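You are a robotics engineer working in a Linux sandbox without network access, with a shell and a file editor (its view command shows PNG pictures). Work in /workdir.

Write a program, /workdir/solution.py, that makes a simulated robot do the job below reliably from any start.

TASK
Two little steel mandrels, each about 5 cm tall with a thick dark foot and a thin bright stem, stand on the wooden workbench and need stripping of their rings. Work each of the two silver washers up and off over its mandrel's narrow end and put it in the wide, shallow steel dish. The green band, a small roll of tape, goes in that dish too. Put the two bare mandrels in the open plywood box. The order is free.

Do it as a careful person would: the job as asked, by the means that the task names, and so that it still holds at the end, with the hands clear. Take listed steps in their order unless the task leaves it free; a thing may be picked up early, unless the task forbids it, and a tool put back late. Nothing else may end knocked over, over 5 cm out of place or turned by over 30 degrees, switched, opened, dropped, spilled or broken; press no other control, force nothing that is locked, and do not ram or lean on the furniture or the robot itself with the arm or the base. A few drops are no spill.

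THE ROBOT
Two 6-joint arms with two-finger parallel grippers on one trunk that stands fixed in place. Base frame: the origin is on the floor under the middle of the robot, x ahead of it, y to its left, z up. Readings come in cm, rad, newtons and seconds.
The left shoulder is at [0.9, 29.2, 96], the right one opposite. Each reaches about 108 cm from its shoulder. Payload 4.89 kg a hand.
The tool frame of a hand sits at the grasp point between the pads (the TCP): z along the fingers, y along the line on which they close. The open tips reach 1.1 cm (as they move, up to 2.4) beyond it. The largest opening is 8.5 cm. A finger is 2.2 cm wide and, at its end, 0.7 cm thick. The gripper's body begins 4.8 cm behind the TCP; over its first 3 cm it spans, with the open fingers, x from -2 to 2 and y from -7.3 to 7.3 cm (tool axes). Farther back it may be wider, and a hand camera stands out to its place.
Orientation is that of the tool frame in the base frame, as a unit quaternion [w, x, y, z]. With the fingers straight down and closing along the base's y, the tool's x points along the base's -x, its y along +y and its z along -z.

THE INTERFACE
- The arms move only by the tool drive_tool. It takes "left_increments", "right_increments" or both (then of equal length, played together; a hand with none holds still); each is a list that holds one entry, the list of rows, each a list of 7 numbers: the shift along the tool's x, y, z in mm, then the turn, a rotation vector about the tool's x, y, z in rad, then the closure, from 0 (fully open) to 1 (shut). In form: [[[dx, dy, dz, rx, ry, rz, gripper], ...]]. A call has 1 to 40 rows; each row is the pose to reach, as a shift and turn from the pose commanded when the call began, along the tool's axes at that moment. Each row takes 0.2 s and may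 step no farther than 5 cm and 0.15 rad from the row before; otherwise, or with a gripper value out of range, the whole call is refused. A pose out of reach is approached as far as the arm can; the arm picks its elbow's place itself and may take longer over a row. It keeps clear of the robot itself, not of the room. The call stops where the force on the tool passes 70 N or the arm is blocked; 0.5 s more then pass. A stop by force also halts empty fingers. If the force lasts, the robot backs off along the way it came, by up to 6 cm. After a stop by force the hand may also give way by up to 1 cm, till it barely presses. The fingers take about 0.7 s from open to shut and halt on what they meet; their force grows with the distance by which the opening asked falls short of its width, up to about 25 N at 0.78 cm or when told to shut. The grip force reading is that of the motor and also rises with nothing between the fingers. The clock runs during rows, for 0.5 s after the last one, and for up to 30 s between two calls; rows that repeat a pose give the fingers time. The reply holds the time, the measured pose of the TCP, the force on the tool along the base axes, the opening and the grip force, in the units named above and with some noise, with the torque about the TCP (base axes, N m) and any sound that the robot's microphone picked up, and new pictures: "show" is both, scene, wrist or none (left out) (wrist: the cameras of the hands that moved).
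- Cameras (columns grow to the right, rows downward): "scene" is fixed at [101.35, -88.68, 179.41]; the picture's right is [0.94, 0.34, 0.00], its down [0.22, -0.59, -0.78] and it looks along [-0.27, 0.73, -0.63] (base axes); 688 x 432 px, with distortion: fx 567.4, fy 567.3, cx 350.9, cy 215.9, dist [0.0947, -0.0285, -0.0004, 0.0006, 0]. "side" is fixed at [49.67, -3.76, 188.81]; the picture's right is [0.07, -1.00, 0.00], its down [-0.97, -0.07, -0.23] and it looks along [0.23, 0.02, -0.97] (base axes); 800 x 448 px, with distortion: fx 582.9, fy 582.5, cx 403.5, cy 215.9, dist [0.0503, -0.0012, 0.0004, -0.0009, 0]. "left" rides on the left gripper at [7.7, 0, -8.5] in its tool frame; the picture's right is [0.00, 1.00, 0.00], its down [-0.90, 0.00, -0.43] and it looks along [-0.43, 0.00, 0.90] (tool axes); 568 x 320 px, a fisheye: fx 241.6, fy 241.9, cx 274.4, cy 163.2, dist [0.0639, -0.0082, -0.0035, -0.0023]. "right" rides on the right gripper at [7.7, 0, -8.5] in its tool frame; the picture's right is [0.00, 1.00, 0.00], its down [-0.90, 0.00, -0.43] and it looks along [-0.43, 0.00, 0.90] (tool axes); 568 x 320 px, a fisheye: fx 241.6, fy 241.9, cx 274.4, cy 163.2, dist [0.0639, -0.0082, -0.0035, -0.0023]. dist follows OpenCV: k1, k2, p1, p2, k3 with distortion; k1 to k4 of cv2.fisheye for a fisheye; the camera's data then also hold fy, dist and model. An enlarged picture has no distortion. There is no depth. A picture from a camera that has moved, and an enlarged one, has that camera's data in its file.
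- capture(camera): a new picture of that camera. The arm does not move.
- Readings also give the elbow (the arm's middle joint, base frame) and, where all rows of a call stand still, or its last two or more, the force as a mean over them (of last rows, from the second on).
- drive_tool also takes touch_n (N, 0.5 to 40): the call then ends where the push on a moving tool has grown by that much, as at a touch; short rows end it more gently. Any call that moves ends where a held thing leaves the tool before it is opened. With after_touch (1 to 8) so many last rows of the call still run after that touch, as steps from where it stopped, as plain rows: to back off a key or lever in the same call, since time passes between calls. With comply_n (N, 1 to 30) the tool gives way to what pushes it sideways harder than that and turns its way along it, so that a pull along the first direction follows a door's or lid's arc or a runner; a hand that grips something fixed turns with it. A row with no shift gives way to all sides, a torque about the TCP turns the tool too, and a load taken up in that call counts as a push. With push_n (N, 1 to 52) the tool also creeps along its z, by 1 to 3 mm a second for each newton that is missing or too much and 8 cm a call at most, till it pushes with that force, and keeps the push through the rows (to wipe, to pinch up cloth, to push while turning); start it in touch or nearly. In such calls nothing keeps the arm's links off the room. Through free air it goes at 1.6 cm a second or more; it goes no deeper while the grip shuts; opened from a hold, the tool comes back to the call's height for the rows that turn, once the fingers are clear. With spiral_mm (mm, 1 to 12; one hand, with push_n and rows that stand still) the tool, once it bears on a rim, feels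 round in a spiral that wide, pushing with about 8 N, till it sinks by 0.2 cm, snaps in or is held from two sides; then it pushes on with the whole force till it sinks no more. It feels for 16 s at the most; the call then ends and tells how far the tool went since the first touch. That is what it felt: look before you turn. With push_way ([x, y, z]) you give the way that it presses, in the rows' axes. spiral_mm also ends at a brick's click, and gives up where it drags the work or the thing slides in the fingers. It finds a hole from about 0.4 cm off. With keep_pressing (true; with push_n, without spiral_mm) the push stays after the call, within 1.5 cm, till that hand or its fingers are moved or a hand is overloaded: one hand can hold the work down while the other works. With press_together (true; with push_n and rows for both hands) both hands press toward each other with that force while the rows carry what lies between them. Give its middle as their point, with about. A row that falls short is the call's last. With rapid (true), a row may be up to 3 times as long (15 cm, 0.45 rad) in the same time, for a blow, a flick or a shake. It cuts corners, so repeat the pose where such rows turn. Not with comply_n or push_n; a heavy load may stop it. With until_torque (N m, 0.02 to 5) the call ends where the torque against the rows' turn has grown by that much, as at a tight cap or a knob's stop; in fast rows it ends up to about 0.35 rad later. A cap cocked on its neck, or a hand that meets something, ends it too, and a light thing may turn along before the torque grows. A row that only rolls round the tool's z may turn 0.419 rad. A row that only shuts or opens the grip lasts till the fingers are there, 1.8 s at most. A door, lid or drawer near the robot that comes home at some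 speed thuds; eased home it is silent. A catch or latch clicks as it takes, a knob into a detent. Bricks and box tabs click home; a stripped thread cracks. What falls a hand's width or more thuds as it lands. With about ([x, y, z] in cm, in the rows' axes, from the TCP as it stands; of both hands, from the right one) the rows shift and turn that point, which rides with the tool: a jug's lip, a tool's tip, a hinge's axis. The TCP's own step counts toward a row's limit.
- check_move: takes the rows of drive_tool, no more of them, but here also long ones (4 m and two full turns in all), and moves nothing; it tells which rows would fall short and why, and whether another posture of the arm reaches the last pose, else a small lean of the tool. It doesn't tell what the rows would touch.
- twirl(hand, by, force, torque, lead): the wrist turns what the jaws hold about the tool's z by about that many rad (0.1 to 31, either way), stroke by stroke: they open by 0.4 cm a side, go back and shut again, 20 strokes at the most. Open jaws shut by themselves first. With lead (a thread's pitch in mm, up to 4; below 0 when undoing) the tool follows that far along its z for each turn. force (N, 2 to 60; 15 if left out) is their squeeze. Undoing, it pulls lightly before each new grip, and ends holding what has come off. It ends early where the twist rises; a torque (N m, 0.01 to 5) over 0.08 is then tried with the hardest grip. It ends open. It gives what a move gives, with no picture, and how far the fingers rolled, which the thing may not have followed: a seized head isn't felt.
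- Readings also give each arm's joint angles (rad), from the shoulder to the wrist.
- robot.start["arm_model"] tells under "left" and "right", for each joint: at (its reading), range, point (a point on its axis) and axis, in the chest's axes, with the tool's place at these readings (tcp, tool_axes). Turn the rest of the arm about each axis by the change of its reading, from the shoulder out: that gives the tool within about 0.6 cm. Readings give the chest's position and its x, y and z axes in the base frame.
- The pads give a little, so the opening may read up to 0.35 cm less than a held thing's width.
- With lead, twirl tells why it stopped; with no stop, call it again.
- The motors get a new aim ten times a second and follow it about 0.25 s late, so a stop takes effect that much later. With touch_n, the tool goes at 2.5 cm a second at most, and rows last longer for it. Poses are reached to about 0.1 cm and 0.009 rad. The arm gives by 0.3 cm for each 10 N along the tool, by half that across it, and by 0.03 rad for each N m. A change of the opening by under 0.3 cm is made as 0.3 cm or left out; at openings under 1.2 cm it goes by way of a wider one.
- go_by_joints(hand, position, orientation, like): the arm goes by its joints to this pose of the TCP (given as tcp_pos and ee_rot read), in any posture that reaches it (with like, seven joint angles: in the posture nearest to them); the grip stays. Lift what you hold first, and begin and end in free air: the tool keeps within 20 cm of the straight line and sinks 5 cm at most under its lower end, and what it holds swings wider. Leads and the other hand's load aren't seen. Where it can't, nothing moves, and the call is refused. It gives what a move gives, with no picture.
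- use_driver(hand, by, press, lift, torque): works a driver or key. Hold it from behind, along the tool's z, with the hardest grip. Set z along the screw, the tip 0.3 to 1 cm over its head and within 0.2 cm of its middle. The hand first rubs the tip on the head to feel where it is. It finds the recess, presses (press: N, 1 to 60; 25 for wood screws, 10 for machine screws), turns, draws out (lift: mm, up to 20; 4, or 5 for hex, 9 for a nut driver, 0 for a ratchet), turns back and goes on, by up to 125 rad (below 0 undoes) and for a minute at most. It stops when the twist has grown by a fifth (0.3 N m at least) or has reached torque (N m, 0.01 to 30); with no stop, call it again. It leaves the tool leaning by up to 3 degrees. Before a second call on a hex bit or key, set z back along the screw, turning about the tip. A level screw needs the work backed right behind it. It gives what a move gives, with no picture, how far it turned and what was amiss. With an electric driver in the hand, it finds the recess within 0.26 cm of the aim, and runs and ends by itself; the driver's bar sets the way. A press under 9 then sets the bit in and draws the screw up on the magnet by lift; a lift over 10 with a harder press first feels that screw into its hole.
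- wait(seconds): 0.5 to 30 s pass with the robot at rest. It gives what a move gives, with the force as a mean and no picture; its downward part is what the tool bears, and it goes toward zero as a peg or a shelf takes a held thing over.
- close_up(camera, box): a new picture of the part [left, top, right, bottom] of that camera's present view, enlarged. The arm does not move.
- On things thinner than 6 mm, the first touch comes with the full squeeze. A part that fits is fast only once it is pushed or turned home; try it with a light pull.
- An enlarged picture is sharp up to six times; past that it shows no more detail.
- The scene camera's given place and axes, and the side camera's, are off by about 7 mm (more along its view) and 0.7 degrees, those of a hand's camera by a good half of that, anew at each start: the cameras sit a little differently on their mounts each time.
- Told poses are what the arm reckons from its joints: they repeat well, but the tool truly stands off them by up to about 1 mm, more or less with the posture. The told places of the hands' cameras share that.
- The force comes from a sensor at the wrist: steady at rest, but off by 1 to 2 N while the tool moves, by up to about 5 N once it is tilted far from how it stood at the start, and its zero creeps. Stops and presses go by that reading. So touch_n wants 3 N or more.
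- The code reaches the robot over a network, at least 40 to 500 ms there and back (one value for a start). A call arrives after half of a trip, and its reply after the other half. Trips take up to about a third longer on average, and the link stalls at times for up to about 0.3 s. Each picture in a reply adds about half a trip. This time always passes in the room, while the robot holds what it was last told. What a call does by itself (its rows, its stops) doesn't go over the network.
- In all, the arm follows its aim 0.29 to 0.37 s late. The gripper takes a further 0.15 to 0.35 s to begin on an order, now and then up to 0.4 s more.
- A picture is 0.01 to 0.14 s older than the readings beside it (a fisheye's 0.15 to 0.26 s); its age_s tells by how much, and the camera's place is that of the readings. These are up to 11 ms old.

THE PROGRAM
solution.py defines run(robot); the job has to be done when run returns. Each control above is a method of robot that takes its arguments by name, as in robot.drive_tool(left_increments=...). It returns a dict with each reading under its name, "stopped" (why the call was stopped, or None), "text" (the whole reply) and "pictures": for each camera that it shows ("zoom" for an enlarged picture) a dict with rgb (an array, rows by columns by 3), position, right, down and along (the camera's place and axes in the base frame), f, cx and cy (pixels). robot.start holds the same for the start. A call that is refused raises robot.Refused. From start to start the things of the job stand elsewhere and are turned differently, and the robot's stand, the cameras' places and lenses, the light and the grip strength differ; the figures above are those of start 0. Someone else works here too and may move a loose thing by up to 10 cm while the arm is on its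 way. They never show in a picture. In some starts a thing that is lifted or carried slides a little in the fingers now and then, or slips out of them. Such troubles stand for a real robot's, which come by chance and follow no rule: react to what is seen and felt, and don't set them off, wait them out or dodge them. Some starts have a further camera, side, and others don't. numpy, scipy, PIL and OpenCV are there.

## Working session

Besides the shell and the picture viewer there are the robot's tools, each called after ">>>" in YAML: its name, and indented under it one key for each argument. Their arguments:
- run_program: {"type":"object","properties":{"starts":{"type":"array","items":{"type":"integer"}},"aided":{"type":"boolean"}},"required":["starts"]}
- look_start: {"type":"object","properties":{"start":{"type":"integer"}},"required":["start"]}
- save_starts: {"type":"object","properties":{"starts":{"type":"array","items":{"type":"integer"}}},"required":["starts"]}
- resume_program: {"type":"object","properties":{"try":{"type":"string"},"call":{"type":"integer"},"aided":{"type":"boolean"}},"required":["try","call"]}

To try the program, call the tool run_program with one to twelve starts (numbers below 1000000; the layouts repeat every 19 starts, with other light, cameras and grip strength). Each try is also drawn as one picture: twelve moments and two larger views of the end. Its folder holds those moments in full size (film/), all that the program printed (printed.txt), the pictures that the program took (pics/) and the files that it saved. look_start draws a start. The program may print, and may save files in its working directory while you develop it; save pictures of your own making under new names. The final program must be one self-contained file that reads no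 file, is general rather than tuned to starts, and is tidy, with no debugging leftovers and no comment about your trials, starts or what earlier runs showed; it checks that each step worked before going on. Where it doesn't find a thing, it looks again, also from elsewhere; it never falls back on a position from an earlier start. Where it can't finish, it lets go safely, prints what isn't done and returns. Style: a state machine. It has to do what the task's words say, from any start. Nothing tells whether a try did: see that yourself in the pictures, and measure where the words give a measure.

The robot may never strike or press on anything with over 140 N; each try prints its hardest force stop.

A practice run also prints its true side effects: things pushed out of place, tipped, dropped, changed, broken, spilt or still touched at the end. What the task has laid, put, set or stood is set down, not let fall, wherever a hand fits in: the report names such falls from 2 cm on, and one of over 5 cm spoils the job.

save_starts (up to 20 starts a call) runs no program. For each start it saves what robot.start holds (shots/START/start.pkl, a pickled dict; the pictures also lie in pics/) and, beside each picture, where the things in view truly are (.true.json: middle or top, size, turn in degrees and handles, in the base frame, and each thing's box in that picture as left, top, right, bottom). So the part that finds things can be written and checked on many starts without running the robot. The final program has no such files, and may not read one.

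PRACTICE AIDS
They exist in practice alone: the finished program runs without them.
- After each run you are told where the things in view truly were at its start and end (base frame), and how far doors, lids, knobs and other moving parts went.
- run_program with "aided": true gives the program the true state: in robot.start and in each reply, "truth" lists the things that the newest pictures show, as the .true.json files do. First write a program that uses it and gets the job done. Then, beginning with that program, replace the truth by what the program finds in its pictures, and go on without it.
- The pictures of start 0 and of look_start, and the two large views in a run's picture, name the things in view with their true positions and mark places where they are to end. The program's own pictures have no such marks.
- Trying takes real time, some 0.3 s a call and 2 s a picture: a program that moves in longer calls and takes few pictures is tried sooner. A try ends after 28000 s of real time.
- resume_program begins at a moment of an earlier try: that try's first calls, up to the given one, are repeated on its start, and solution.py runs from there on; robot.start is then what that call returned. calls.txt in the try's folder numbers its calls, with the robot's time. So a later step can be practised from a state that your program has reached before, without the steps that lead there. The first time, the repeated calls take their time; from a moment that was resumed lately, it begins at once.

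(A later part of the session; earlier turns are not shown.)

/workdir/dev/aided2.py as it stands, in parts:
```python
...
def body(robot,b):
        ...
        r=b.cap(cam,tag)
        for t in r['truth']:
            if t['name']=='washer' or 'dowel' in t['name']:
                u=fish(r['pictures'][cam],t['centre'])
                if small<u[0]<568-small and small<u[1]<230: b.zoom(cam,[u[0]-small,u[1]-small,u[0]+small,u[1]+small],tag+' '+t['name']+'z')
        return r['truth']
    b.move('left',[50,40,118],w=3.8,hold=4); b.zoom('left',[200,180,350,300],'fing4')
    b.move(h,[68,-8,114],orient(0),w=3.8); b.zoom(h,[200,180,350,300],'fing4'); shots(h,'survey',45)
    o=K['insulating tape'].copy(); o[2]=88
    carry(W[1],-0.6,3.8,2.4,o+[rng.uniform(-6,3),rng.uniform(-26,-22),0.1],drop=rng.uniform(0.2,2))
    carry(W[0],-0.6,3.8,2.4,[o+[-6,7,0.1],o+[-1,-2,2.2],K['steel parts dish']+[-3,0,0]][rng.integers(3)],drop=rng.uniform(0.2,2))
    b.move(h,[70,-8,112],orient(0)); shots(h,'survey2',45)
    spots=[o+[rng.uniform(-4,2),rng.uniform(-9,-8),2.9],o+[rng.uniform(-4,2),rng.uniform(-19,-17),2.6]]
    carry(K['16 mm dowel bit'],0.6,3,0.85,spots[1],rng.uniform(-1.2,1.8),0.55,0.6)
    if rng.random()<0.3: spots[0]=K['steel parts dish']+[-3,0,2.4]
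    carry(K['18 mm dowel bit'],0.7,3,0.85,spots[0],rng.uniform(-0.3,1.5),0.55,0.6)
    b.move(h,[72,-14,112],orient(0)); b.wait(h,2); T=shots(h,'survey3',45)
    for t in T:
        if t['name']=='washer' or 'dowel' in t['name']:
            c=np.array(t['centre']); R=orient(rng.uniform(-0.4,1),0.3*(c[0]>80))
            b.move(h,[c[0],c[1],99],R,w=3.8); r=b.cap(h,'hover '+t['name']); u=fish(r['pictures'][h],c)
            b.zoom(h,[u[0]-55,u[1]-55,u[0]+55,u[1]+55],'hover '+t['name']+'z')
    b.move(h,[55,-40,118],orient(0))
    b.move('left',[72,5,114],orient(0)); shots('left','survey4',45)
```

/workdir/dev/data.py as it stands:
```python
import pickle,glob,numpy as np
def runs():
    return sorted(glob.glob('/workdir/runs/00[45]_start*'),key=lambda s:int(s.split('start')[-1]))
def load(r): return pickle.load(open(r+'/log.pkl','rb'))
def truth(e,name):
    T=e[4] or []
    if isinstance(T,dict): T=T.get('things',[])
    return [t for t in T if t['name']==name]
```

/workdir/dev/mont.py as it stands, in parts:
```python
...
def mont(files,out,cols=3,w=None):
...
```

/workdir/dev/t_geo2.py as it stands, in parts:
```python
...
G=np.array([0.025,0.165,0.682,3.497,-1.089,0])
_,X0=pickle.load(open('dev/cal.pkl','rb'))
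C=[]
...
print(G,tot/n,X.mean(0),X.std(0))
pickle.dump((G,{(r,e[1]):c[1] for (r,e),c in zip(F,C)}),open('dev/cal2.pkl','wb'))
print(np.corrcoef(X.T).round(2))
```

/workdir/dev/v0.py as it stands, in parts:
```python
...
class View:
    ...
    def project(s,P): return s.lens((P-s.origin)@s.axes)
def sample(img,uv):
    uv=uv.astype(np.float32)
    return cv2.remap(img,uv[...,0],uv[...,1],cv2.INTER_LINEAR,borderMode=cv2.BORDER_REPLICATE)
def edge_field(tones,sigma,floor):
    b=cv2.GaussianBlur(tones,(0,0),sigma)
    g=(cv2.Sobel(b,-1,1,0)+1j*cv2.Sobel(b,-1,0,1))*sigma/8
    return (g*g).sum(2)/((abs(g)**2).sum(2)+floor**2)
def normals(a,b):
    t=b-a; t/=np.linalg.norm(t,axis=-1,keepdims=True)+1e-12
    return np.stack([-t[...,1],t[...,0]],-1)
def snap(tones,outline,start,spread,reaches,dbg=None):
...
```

View /workdir/view/a.png

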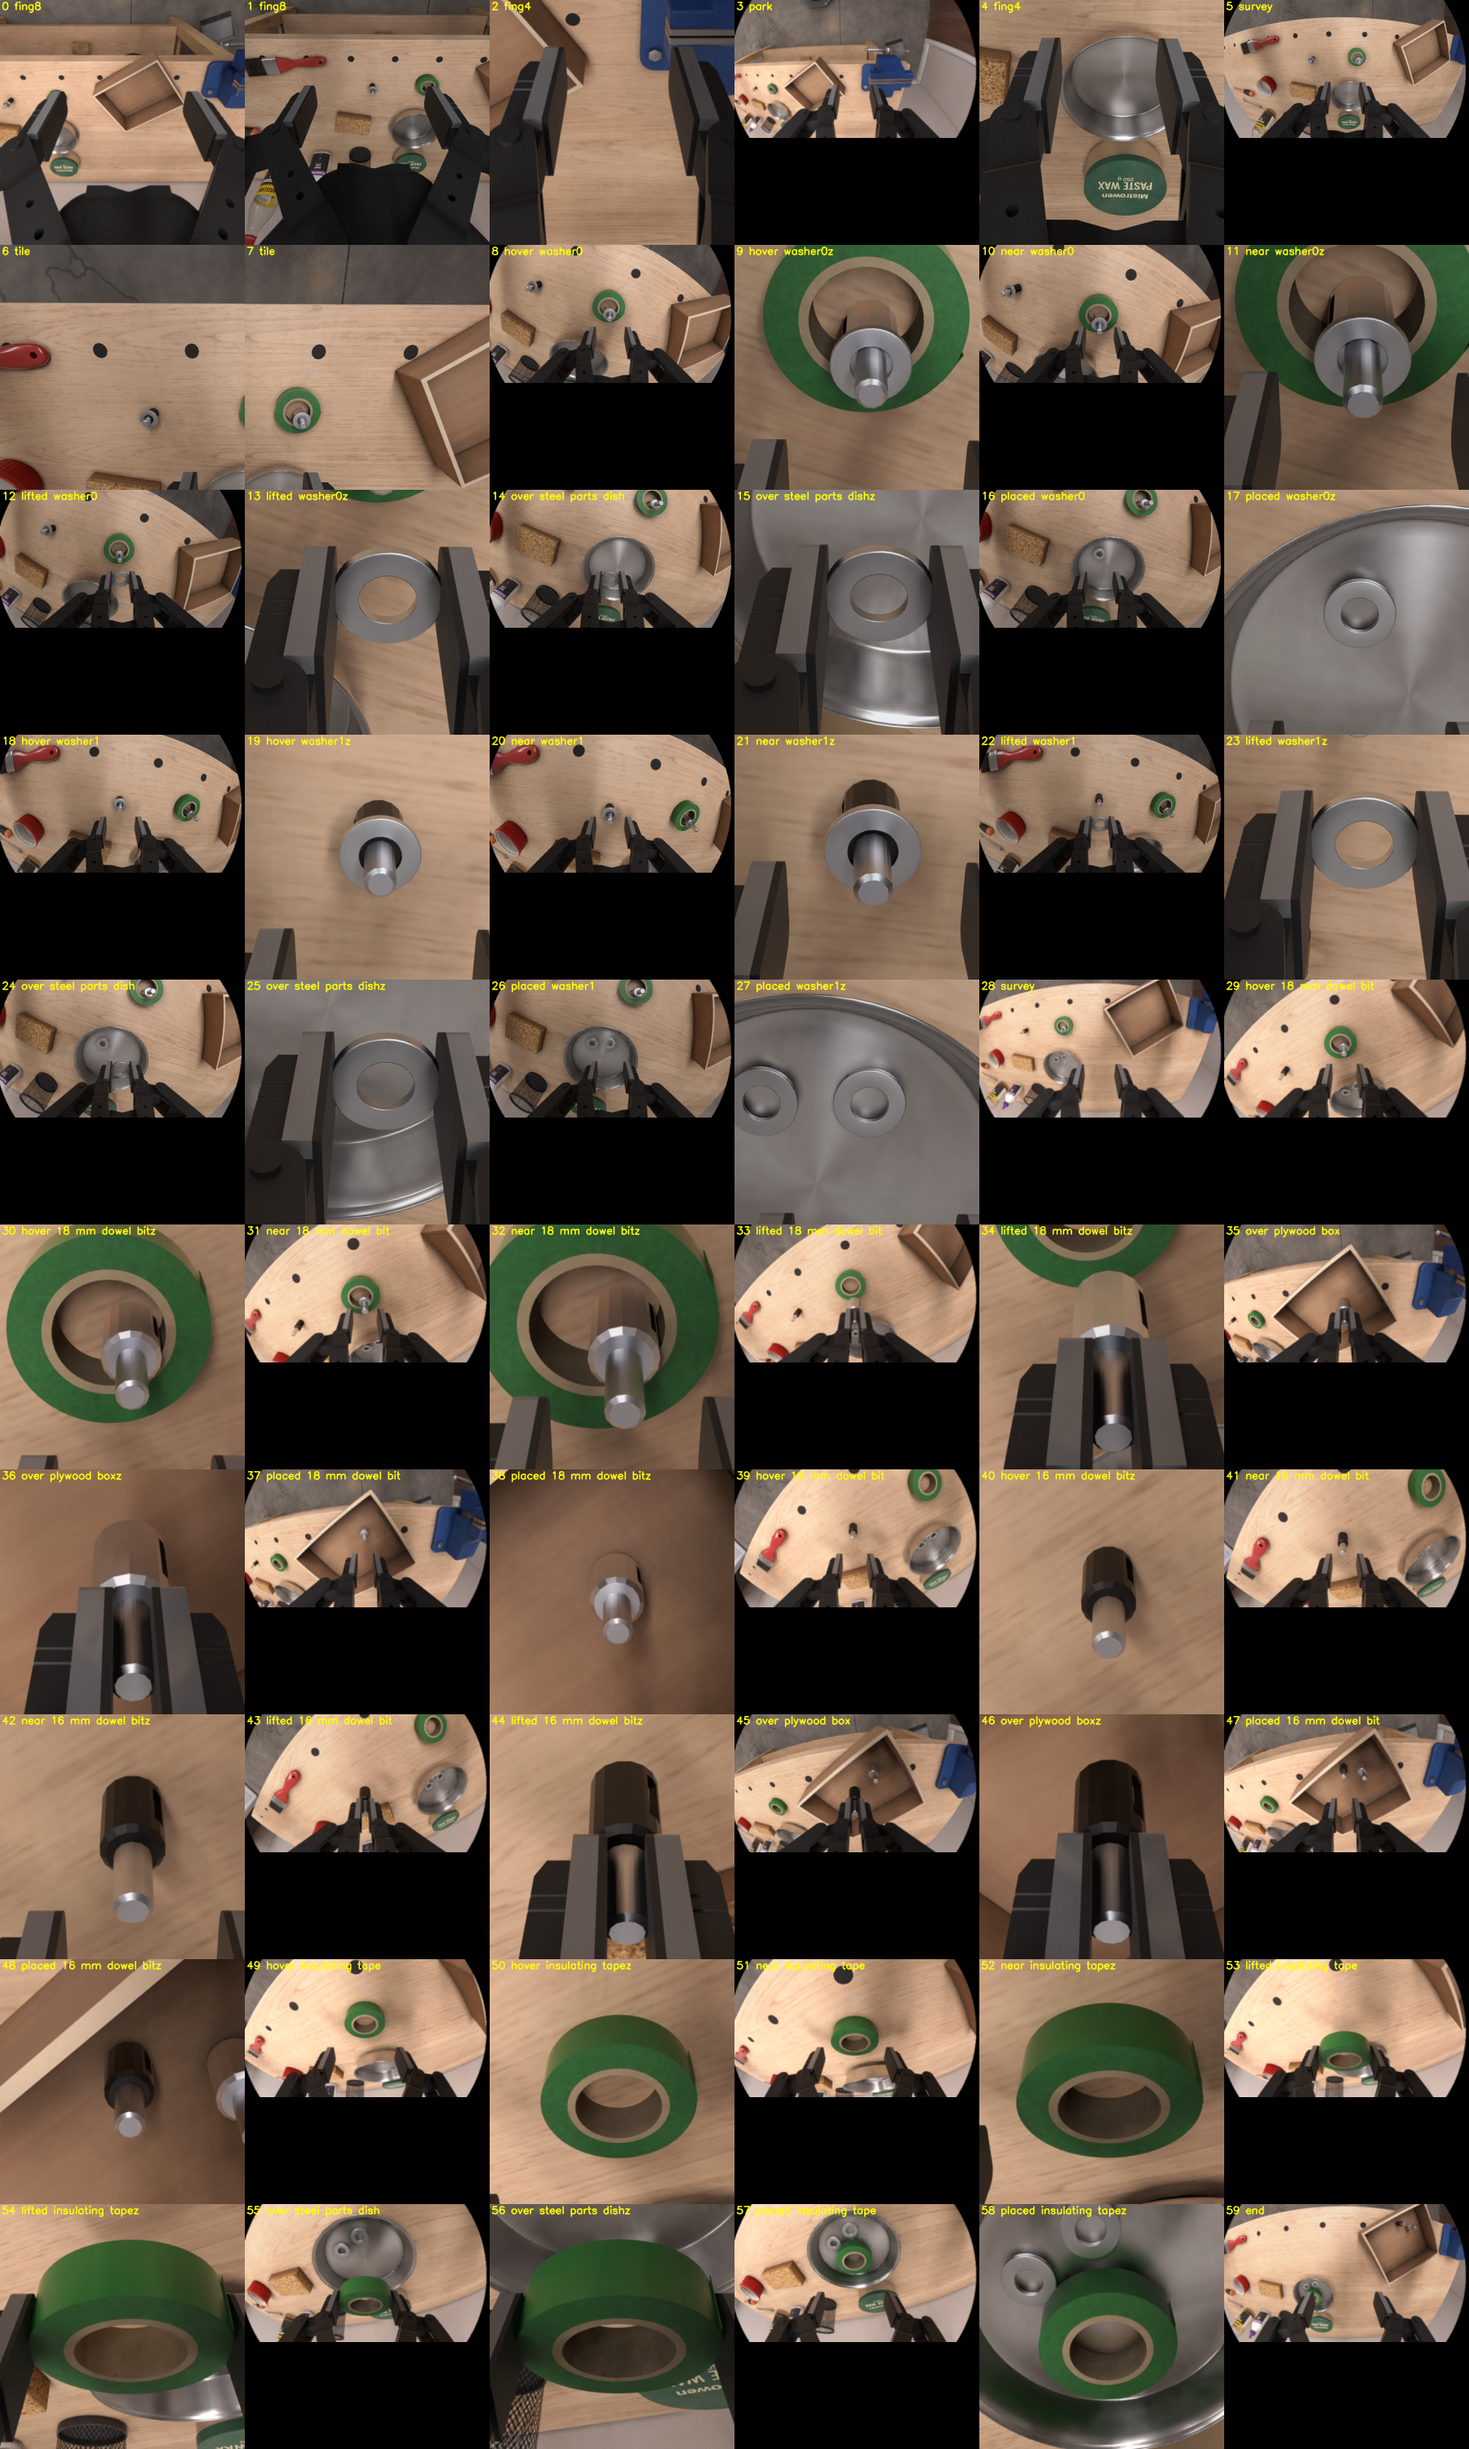

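```bash
cd /workdir; cat > dev/t_wash.py <<'E'
import sys; sys.path.insert(0,'dev')
from data import *; from base1 import pose; from v0 import *; from mont import mont
np.set_printoptions(precision=3,suppress=True,linewidth=200)
G1,X1=pickle.load(open('dev/cal.pkl','rb')); G2,X2=pickle.load(open('dev/cal2.pkl','rb'))
def circ(c,r,a):
    return c+r*np.stack([np.cos(a),np.sin(a),0*a],-1)
def fitw(v,c0,dbg=None):
    d=v.origin-c0; a0=np.arctan2(d[1],d[0])
    a=a0+np.linspace(-2.3,2.3,60); ai=a0+np.linspace(-1.5,1.5,24)
    def o(x):
        return [v.project(np.vstack([circ(x[:3],1.2,a+e),circ(x[:3],x[3],ai+e)])) for e in (0,.01)]
    g=np.arange(-.8,.81,.04); grid=np.stack(np.meshgrid(g,g,[0]),-1).reshape(-1,3)
    f=edge_field(v.tones,2.5,.04); n=normals(*o(np.r_[c0,.65])); n=(n[:,0]+1j*n[:,1])**2
    P=np.vstack([circ(c0,1.2,a),circ(c0,.65,ai)]); uv=v.project(P[None]+grid[:,None])
    sc=(sample(f.real.astype('f4'),uv)*n.real+sample(f.imag.astype('f4'),uv)*n.imag).mean(1)
    x,q=snap(v.tones,o,np.r_[c0+grid[sc.argmax()],.65],np.array([1,1,1,.03]),(6,4,2),dbg)
    if dbg is not None: dbg['uv']=o(x)[0]
    return x,q
out={}; ims=[]
for r in runs():
    L=load(r)
    for i,e in enumerate(L):
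        if e[0] in ('hover washer0z','hover washer1z','near washer0z','near washer1z'):
            W=sorted(truth(L[i-1],'washer'),key=lambda t:np.linalg.norm(np.array(t['centre'])[:2]-np.array(e[3]['right_tcp_pos'])[:2]))[0]
            c=np.array(W['centre']); c[2]=90.97 if c[2]>90.7 else 90.67
            for k,X in (('none',None),('free',X1),('zero',X2)):
                v=View(e[2],None if X is None else X[r,'right']); d={}
                x,q=fitw(v,c,d); ray=(x[:3]-v.origin); P=v.origin+ray*(c[2]-v.origin[2])/ray[2]
                out.setdefault((k,e[0][:4]),[]).append(np.r_[x[:3]-c,(P-c)[:2],x[3],q])
                if k=='zero' and len(ims)<12:
                    im=e[2]['rgb'][:,:,::-1].copy()
                    for u in d['uv']: cv2.circle(im,tuple(np.round(u).astype(int)),1,(0,0,255),-1)
                    ims.append(im)
for k,v in out.items():
    v=np.array(v); print(k,len(v),'mean',v.mean(0),'sd',v.std(0),'minq',v[:,-1].min())
mont(ims,'view/a.png',4,400)
E
python dev/t_wash.py
```

```text
('none', 'hove') 44 mean [-0.015 -0.027  0.035  0.017 -0.009  0.628  0.973] sd [0.314 0.273 0.453 0.205 0.256 0.006 0.027] minq 0.9166666865348816
('free', 'hove') 44 mean [-0.058 -0.015 -0.341 -0.24  -0.059  0.629  0.985] sd [0.059 0.049 0.108 0.065 0.053 0.006 0.018] minq 0.9404761791229248
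('zero', 'hove') 44 mean [-0.094 -0.023 -0.19  -0.201 -0.046  0.628  0.976] sd [0.055 0.051 0.112 0.068 0.051 0.006 0.025] minq 0.8928571343421936
('none', 'near') 44 mean [-0.025 -0.035  0.084  0.054 -0.003  0.626  0.965] sd [0.311 0.267 0.423 0.199 0.252 0.006 0.079] minq 0.5762026309967041
('free', 'near') 44 mean [-0.018 -0.005 -0.303 -0.23  -0.056  0.627  0.975] sd [0.052 0.049 0.089 0.071 0.054 0.004 0.024] minq 0.9047619104385376
('zero', 'near') 44 mean [-0.094 -0.024 -0.158 -0.212 -0.05   0.626  0.985] sd [0.047 0.052 0.091 0.074 0.054 0.005 0.021] minq 0.9166666865348816
```

View /workdir/view/a.png

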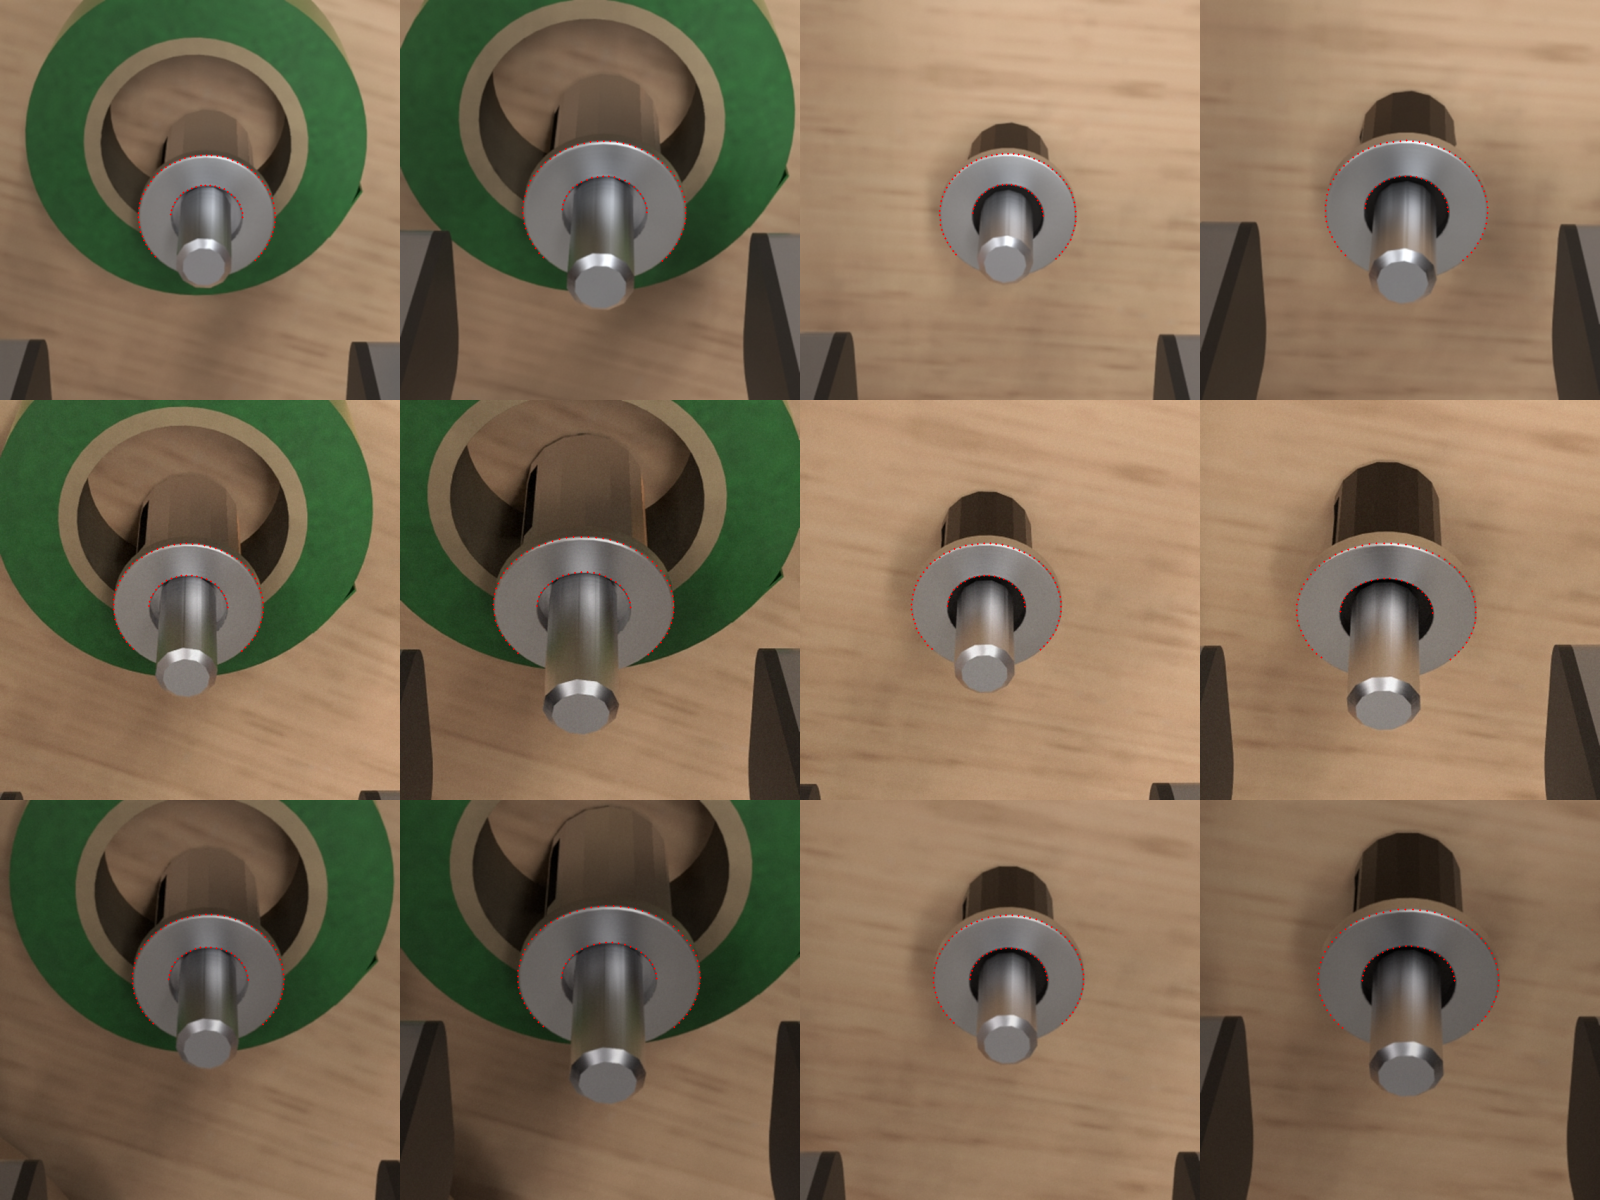

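```bash
cd /workdir; python - <<'E'
import sys; sys.path.insert(0,'dev')
from data import *; from mont import mont; import cv2
ims=[]
for r in ['006_start23','006_start25','006_start27','005_start20']:
    L=load('runs/'+r)
    for i,e in enumerate(L):
        if (e[0].startswith('hover') and e[0].endswith('z') and r[2]=='6') or (e[0].startswith('lost') and e[0].endswith('z')) or (e[0].startswith('survey3 1') and r[2]=='6'):
            im=e[2]['rgb'][:,:,::-1].copy(); cv2.putText(im,f'{r[-2:]} {i} {e[0]}',(4,22),0,0.8,(0,255,255),2); ims.append(im)
mont(ims,'view/a.png',5,310); print(len(ims))
L=load('runs/005_start12')
mont([L[i][2]['rgb'][:,:,::-1] for i in (32,42,34,44)],'view/b.png',2)
E
```

```text
19
```

View /workdir/view/a.png

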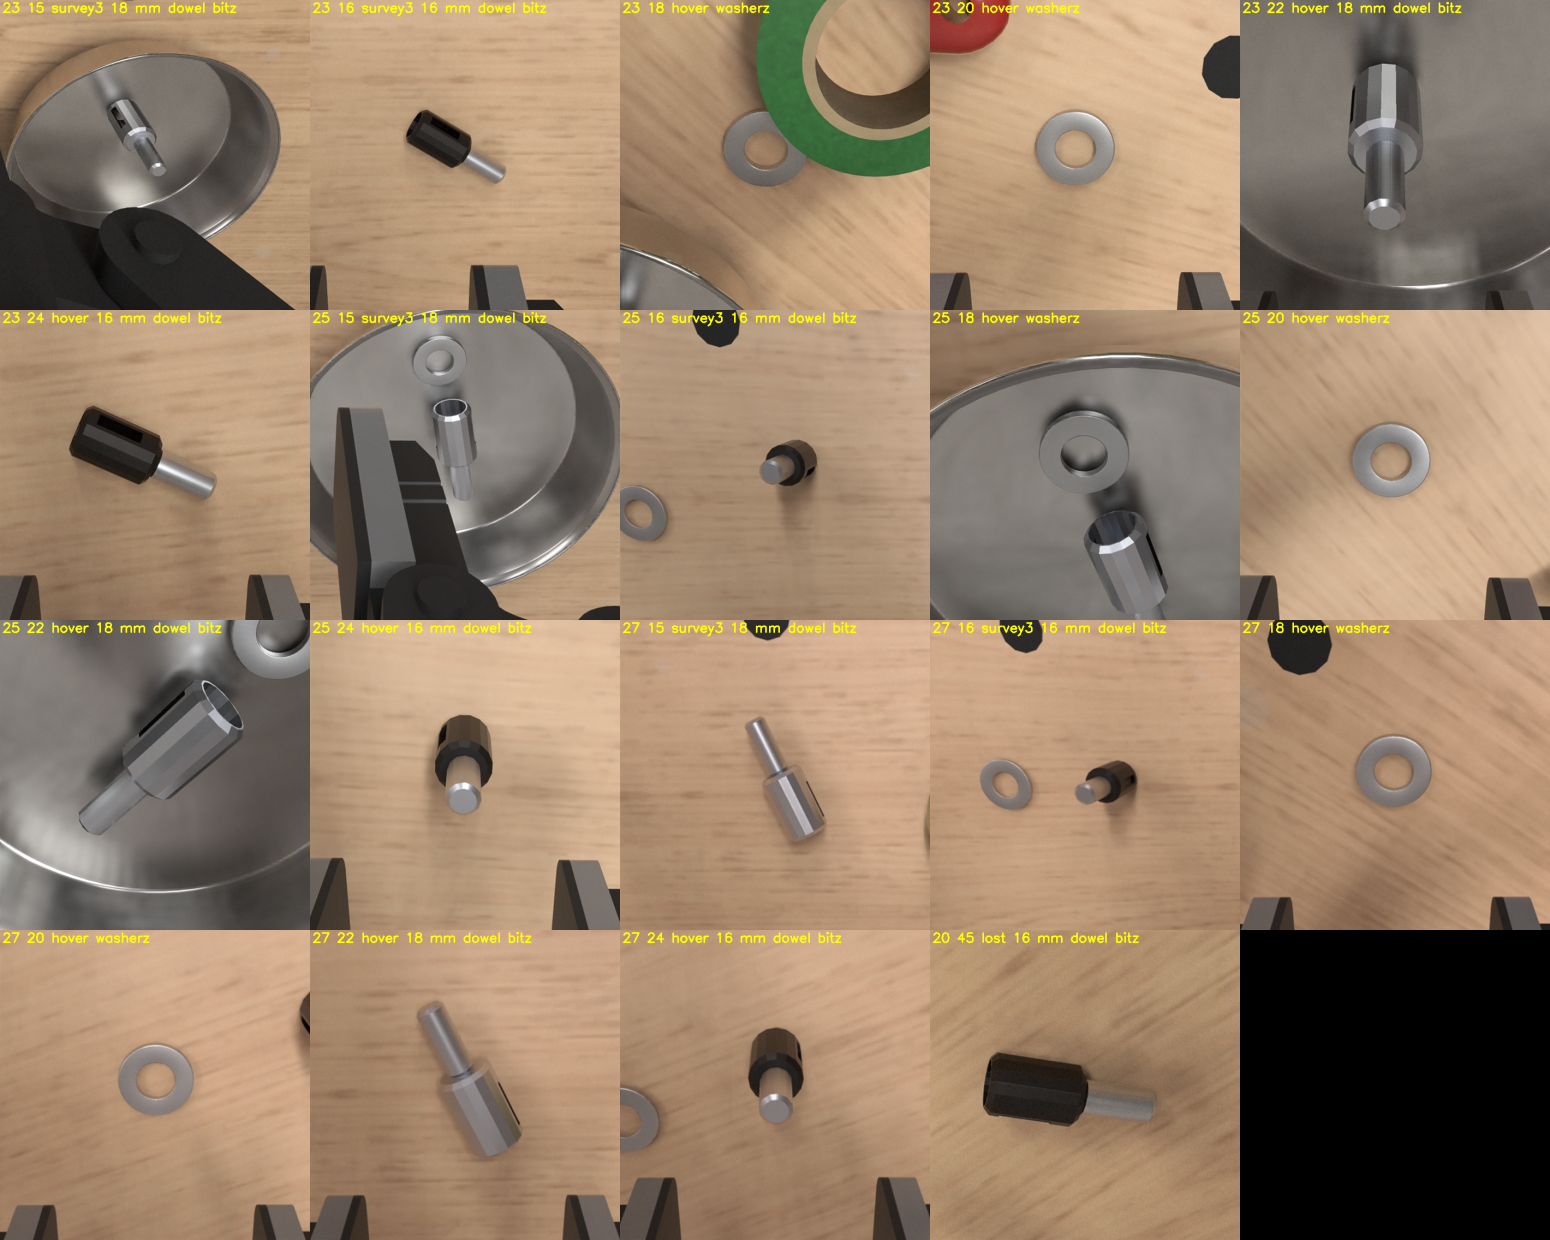

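View /workdir/view/b.png

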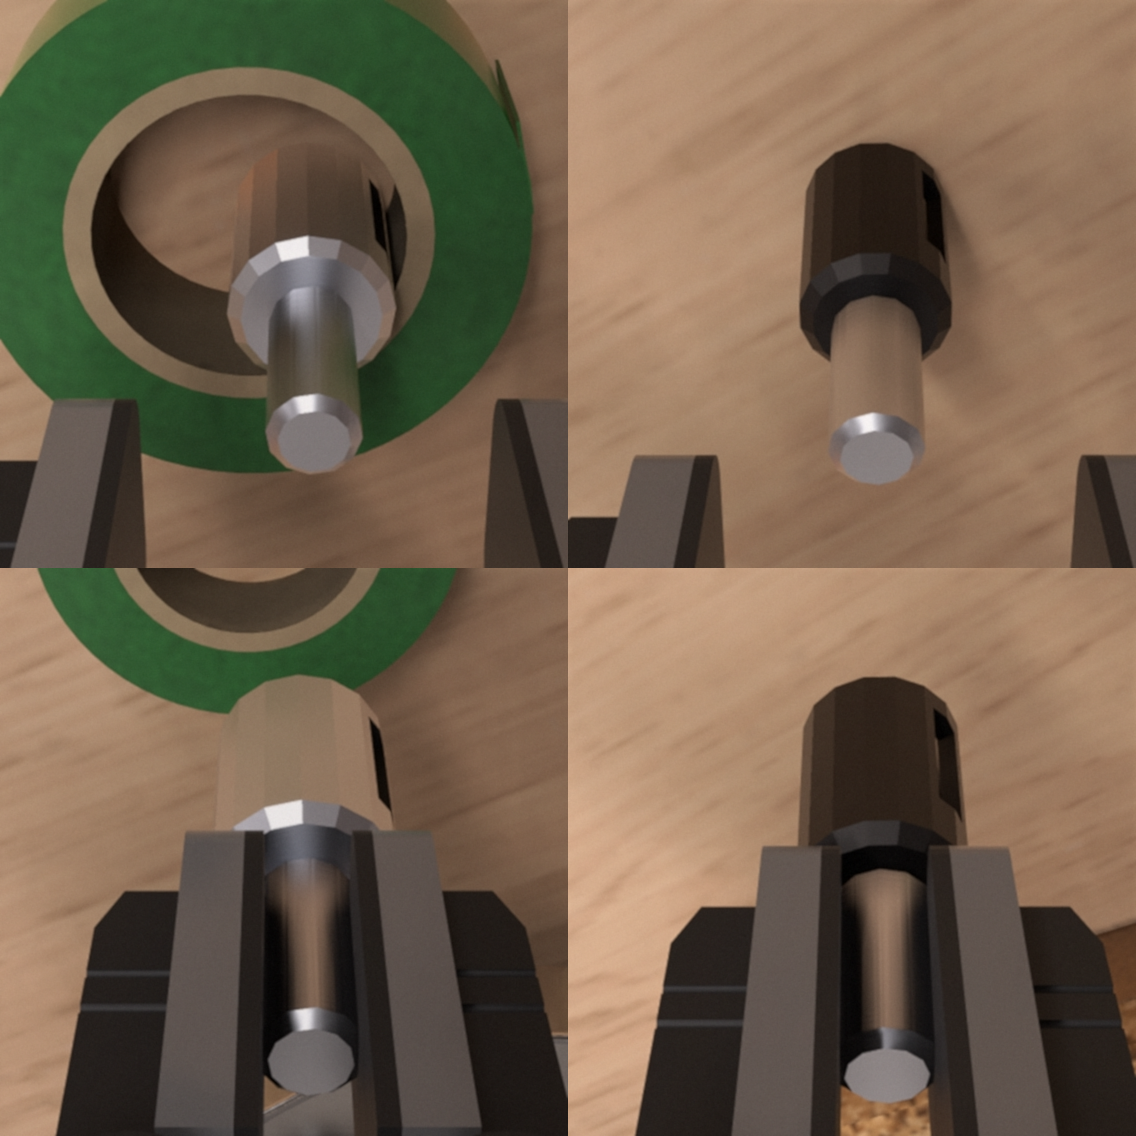

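```bash
cd /workdir; cat > dev/t_prof.py <<'E'
import sys; sys.path.insert(0,'dev')
from data import *; from base1 import pose; from v0 import *; from mont import mont
np.set_printoptions(precision=2,suppress=True,linewidth=200)
G1,X1=pickle.load(open('dev/cal.pkl','rb'))
def cal(r,h):
    x=X1[r,h].copy(); x[:3]+=np.array([0,.43,-.9])*0.31; return x
def accum(name,tags,rs,zs,base,recentre=None):
    E=np.zeros((2,len(zs),len(rs))); n=0
    for r in runs():
        L=load(r)
        for i,e in enumerate(L):
            if e[0] in tags:
                T=truth(L[i-1] if e[0].endswith('z') else e,name)
                if not T or T[0]['tilt']>1: continue
                v=View(e[2],cal(r,e[1])); c=np.array(T[0]['centre']); c[2]=base
                d=v.origin-c; a0=np.arctan2(d[1],d[0]); f=edge_field(v.tones,1.2 if e[0].endswith('z') else .7,.03); fr,fi=f.real.astype('f4'),f.imag.astype('f4')
                for k,a in enumerate((a0+np.linspace(-1.7,1.7,30),a0+np.pi+np.linspace(-1.7,1.7,30))):
                    Z,R,A=np.meshgrid(zs,rs,a,indexing='ij')
                    P=lambda A:c+np.stack([R*np.cos(A),R*np.sin(A),Z],-1)
                    u=v.project(P(A)); nn=normals(u,v.project(P(A+.01))); nn=(nn[...,0]+1j*nn[...,1])**2; u=u.reshape(-1,30,2); nn=nn.reshape(-1,30)
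                    E[k]+=(sample(fr,u)*nn.real+sample(fi,u)*nn.imag).mean(1).reshape(len(zs),len(rs))
                n+=1
    E/=n
    from scipy.ndimage import maximum_filter
    for lab,M in (('near',E[0]),('both',E.mean(0))):
        pk=np.argwhere((M==maximum_filter(M,5))&(M>.22)); pk=sorted(pk,key=lambda p:-M[tuple(p)])[:12]
        print(name,n,lab,[(round(float(rs[j]),2),round(float(zs[i]),2),round(float(M[i,j]),2)) for i,j in pk])
    im=np.hstack([E[0],E[1],E.mean(0)])[::-1]
    return cv2.resize(cv2.applyColorMap(np.clip(im*400,0,255).astype('u1'),cv2.COLORMAP_INFERNO),(450,700),interpolation=cv2.INTER_NEAREST)
ims=[]
for nm in ('16 mm dowel bit','18 mm dowel bit'):
    ims.append(accum(nm,('hover '+nm+'z','near '+nm+'z'),np.arange(.2,1.1,.02),np.arange(-.3,5.3,.04),88))
nm='insulating tape'; ims.append(accum(nm,('hover '+nm+'z','near '+nm+'z'),np.arange(1.3,3.4,.02),np.arange(-.3,2.4,.04),88))
ims.append(accum('steel parts dish',('placed washer0','placed washer1','survey','over steel parts dish'),np.arange(4.5,8,.05),np.arange(-.5,5,.1),88))
mont(ims,'view/a.png',4)
for r in ['006_start23','006_start25','006_start27','005_start20']:
    for e in load('runs/'+r):
        if e[0] in('survey3','lost'): print([t for t in e[4] if 'dowel' in t['name']])
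E
python dev/t_prof.py
```

```text
16 mm dowel bit 48 near [(0.8, -0.06, 0.5), (0.44, 2.42, 0.42), (0.5, 2.5, 0.4), (0.76, 2.06, 0.32), (0.42, 4.14, 0.23), (0.7, 2.38, 0.22), (0.48, 4.22, 0.22)]
16 mm dowel bit 48 both [(0.78, -0.14, 0.33), (0.78, 2.1, 0.28), (0.5, 2.5, 0.26), (0.42, 4.14, 0.26), (0.44, 2.42, 0.25)]
18 mm dowel bit 46 near [(0.96, 2.54, 0.33), (0.86, 2.34, 0.33), (0.4, 4.7, 0.28), (0.9, -0.1, 0.23), (0.82, 2.74, 0.23)]
18 mm dowel bit 46 both [(0.42, 4.78, 0.33), (0.86, 2.34, 0.27), (0.92, 2.5, 0.27)]
insulating tape 44 near [(2.08, 1.9, 0.53), (3.14, -0.02, 0.47), (3.14, 1.9, 0.46), (1.76, 1.94, 0.37), (1.72, 1.78, 0.37), (2.0, 2.14, 0.31)]
insulating tape 44 both [(2.06, 1.86, 0.55), (3.12, 1.86, 0.52), (1.74, 1.9, 0.42), (3.18, 0.06, 0.26), (2.44, 2.3, 0.24), (2.34, 2.38, 0.23)]
steel parts dish 154 near [(7.6, 4.0, 0.72), (7.4, 3.3, 0.64), (6.4, 1.1, 0.59), (6.95, 1.0, 0.33)]
steel parts dish 154 both [(7.6, 3.9, 0.58), (6.4, 1.0, 0.48), (7.45, 3.3, 0.47)]
[{'name': '18 mm dowel bit', 'centre': [88.4, 2.1, 91.9], 'size': [1.8, 1.8, 5.0], 'yaw': 148.0, 'tilt': 0, 'foot_top_z': [89.4, 94.4]}, {'name': '16 mm dowel bit', 'centre': [78.2, -11.8, 88.8], 'size': [1.6, 1.6, 4.4], 'yaw': -32.0, 'tilt': 90, 'foot_top_z': [87.7, 89.9]}]
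[{'name': '18 mm dowel bit', 'centre': [84.9, -5.8, 90.3], 'size': [1.8, 1.8, 5.0], 'yaw': -77.0, 'tilt': 90, 'foot_top_z': [89.3, 91.3]}, {'name': '16 mm dowel bit', 'centre': [68.7, -22.3, 90.2], 'size': [1.6, 1.6, 4.4], 'yaw': 148.0, 'tilt': 0, 'foot_top_z': [88.0, 92.4]}]
[{'name': '18 mm dowel bit', 'centre': [69.6, -17.7, 88.9], 'size': [1.8, 1.8, 5.0], 'yaw': 114.0, 'tilt': 90, 'foot_top_z': [88.0, 89.8]}, {'name': '16 mm dowel bit', 'centre': [69.9, -26.8, 90.2], 'size': [1.6, 1.6, 4.4], 'yaw': 179.0, 'tilt': 0, 'foot_top_z': [88.0, 92.4]}]
[{'name': '18 mm dowel bit', 'centre': [79.2, 17.9, 91.0], 'size': [1.8, 1.8, 5.0], 'yaw': -160.0, 'tilt': 0, 'foot_top_z': [88.5, 93.5]}, {'name': '16 mm dowel bit', 'centre': [73.8, -22.4, 88.8], 'size': [1.6, 1.6, 4.4], 'yaw': 132.0, 'tilt': 90, 'foot_top_z': [87.7, 89.9]}]
```

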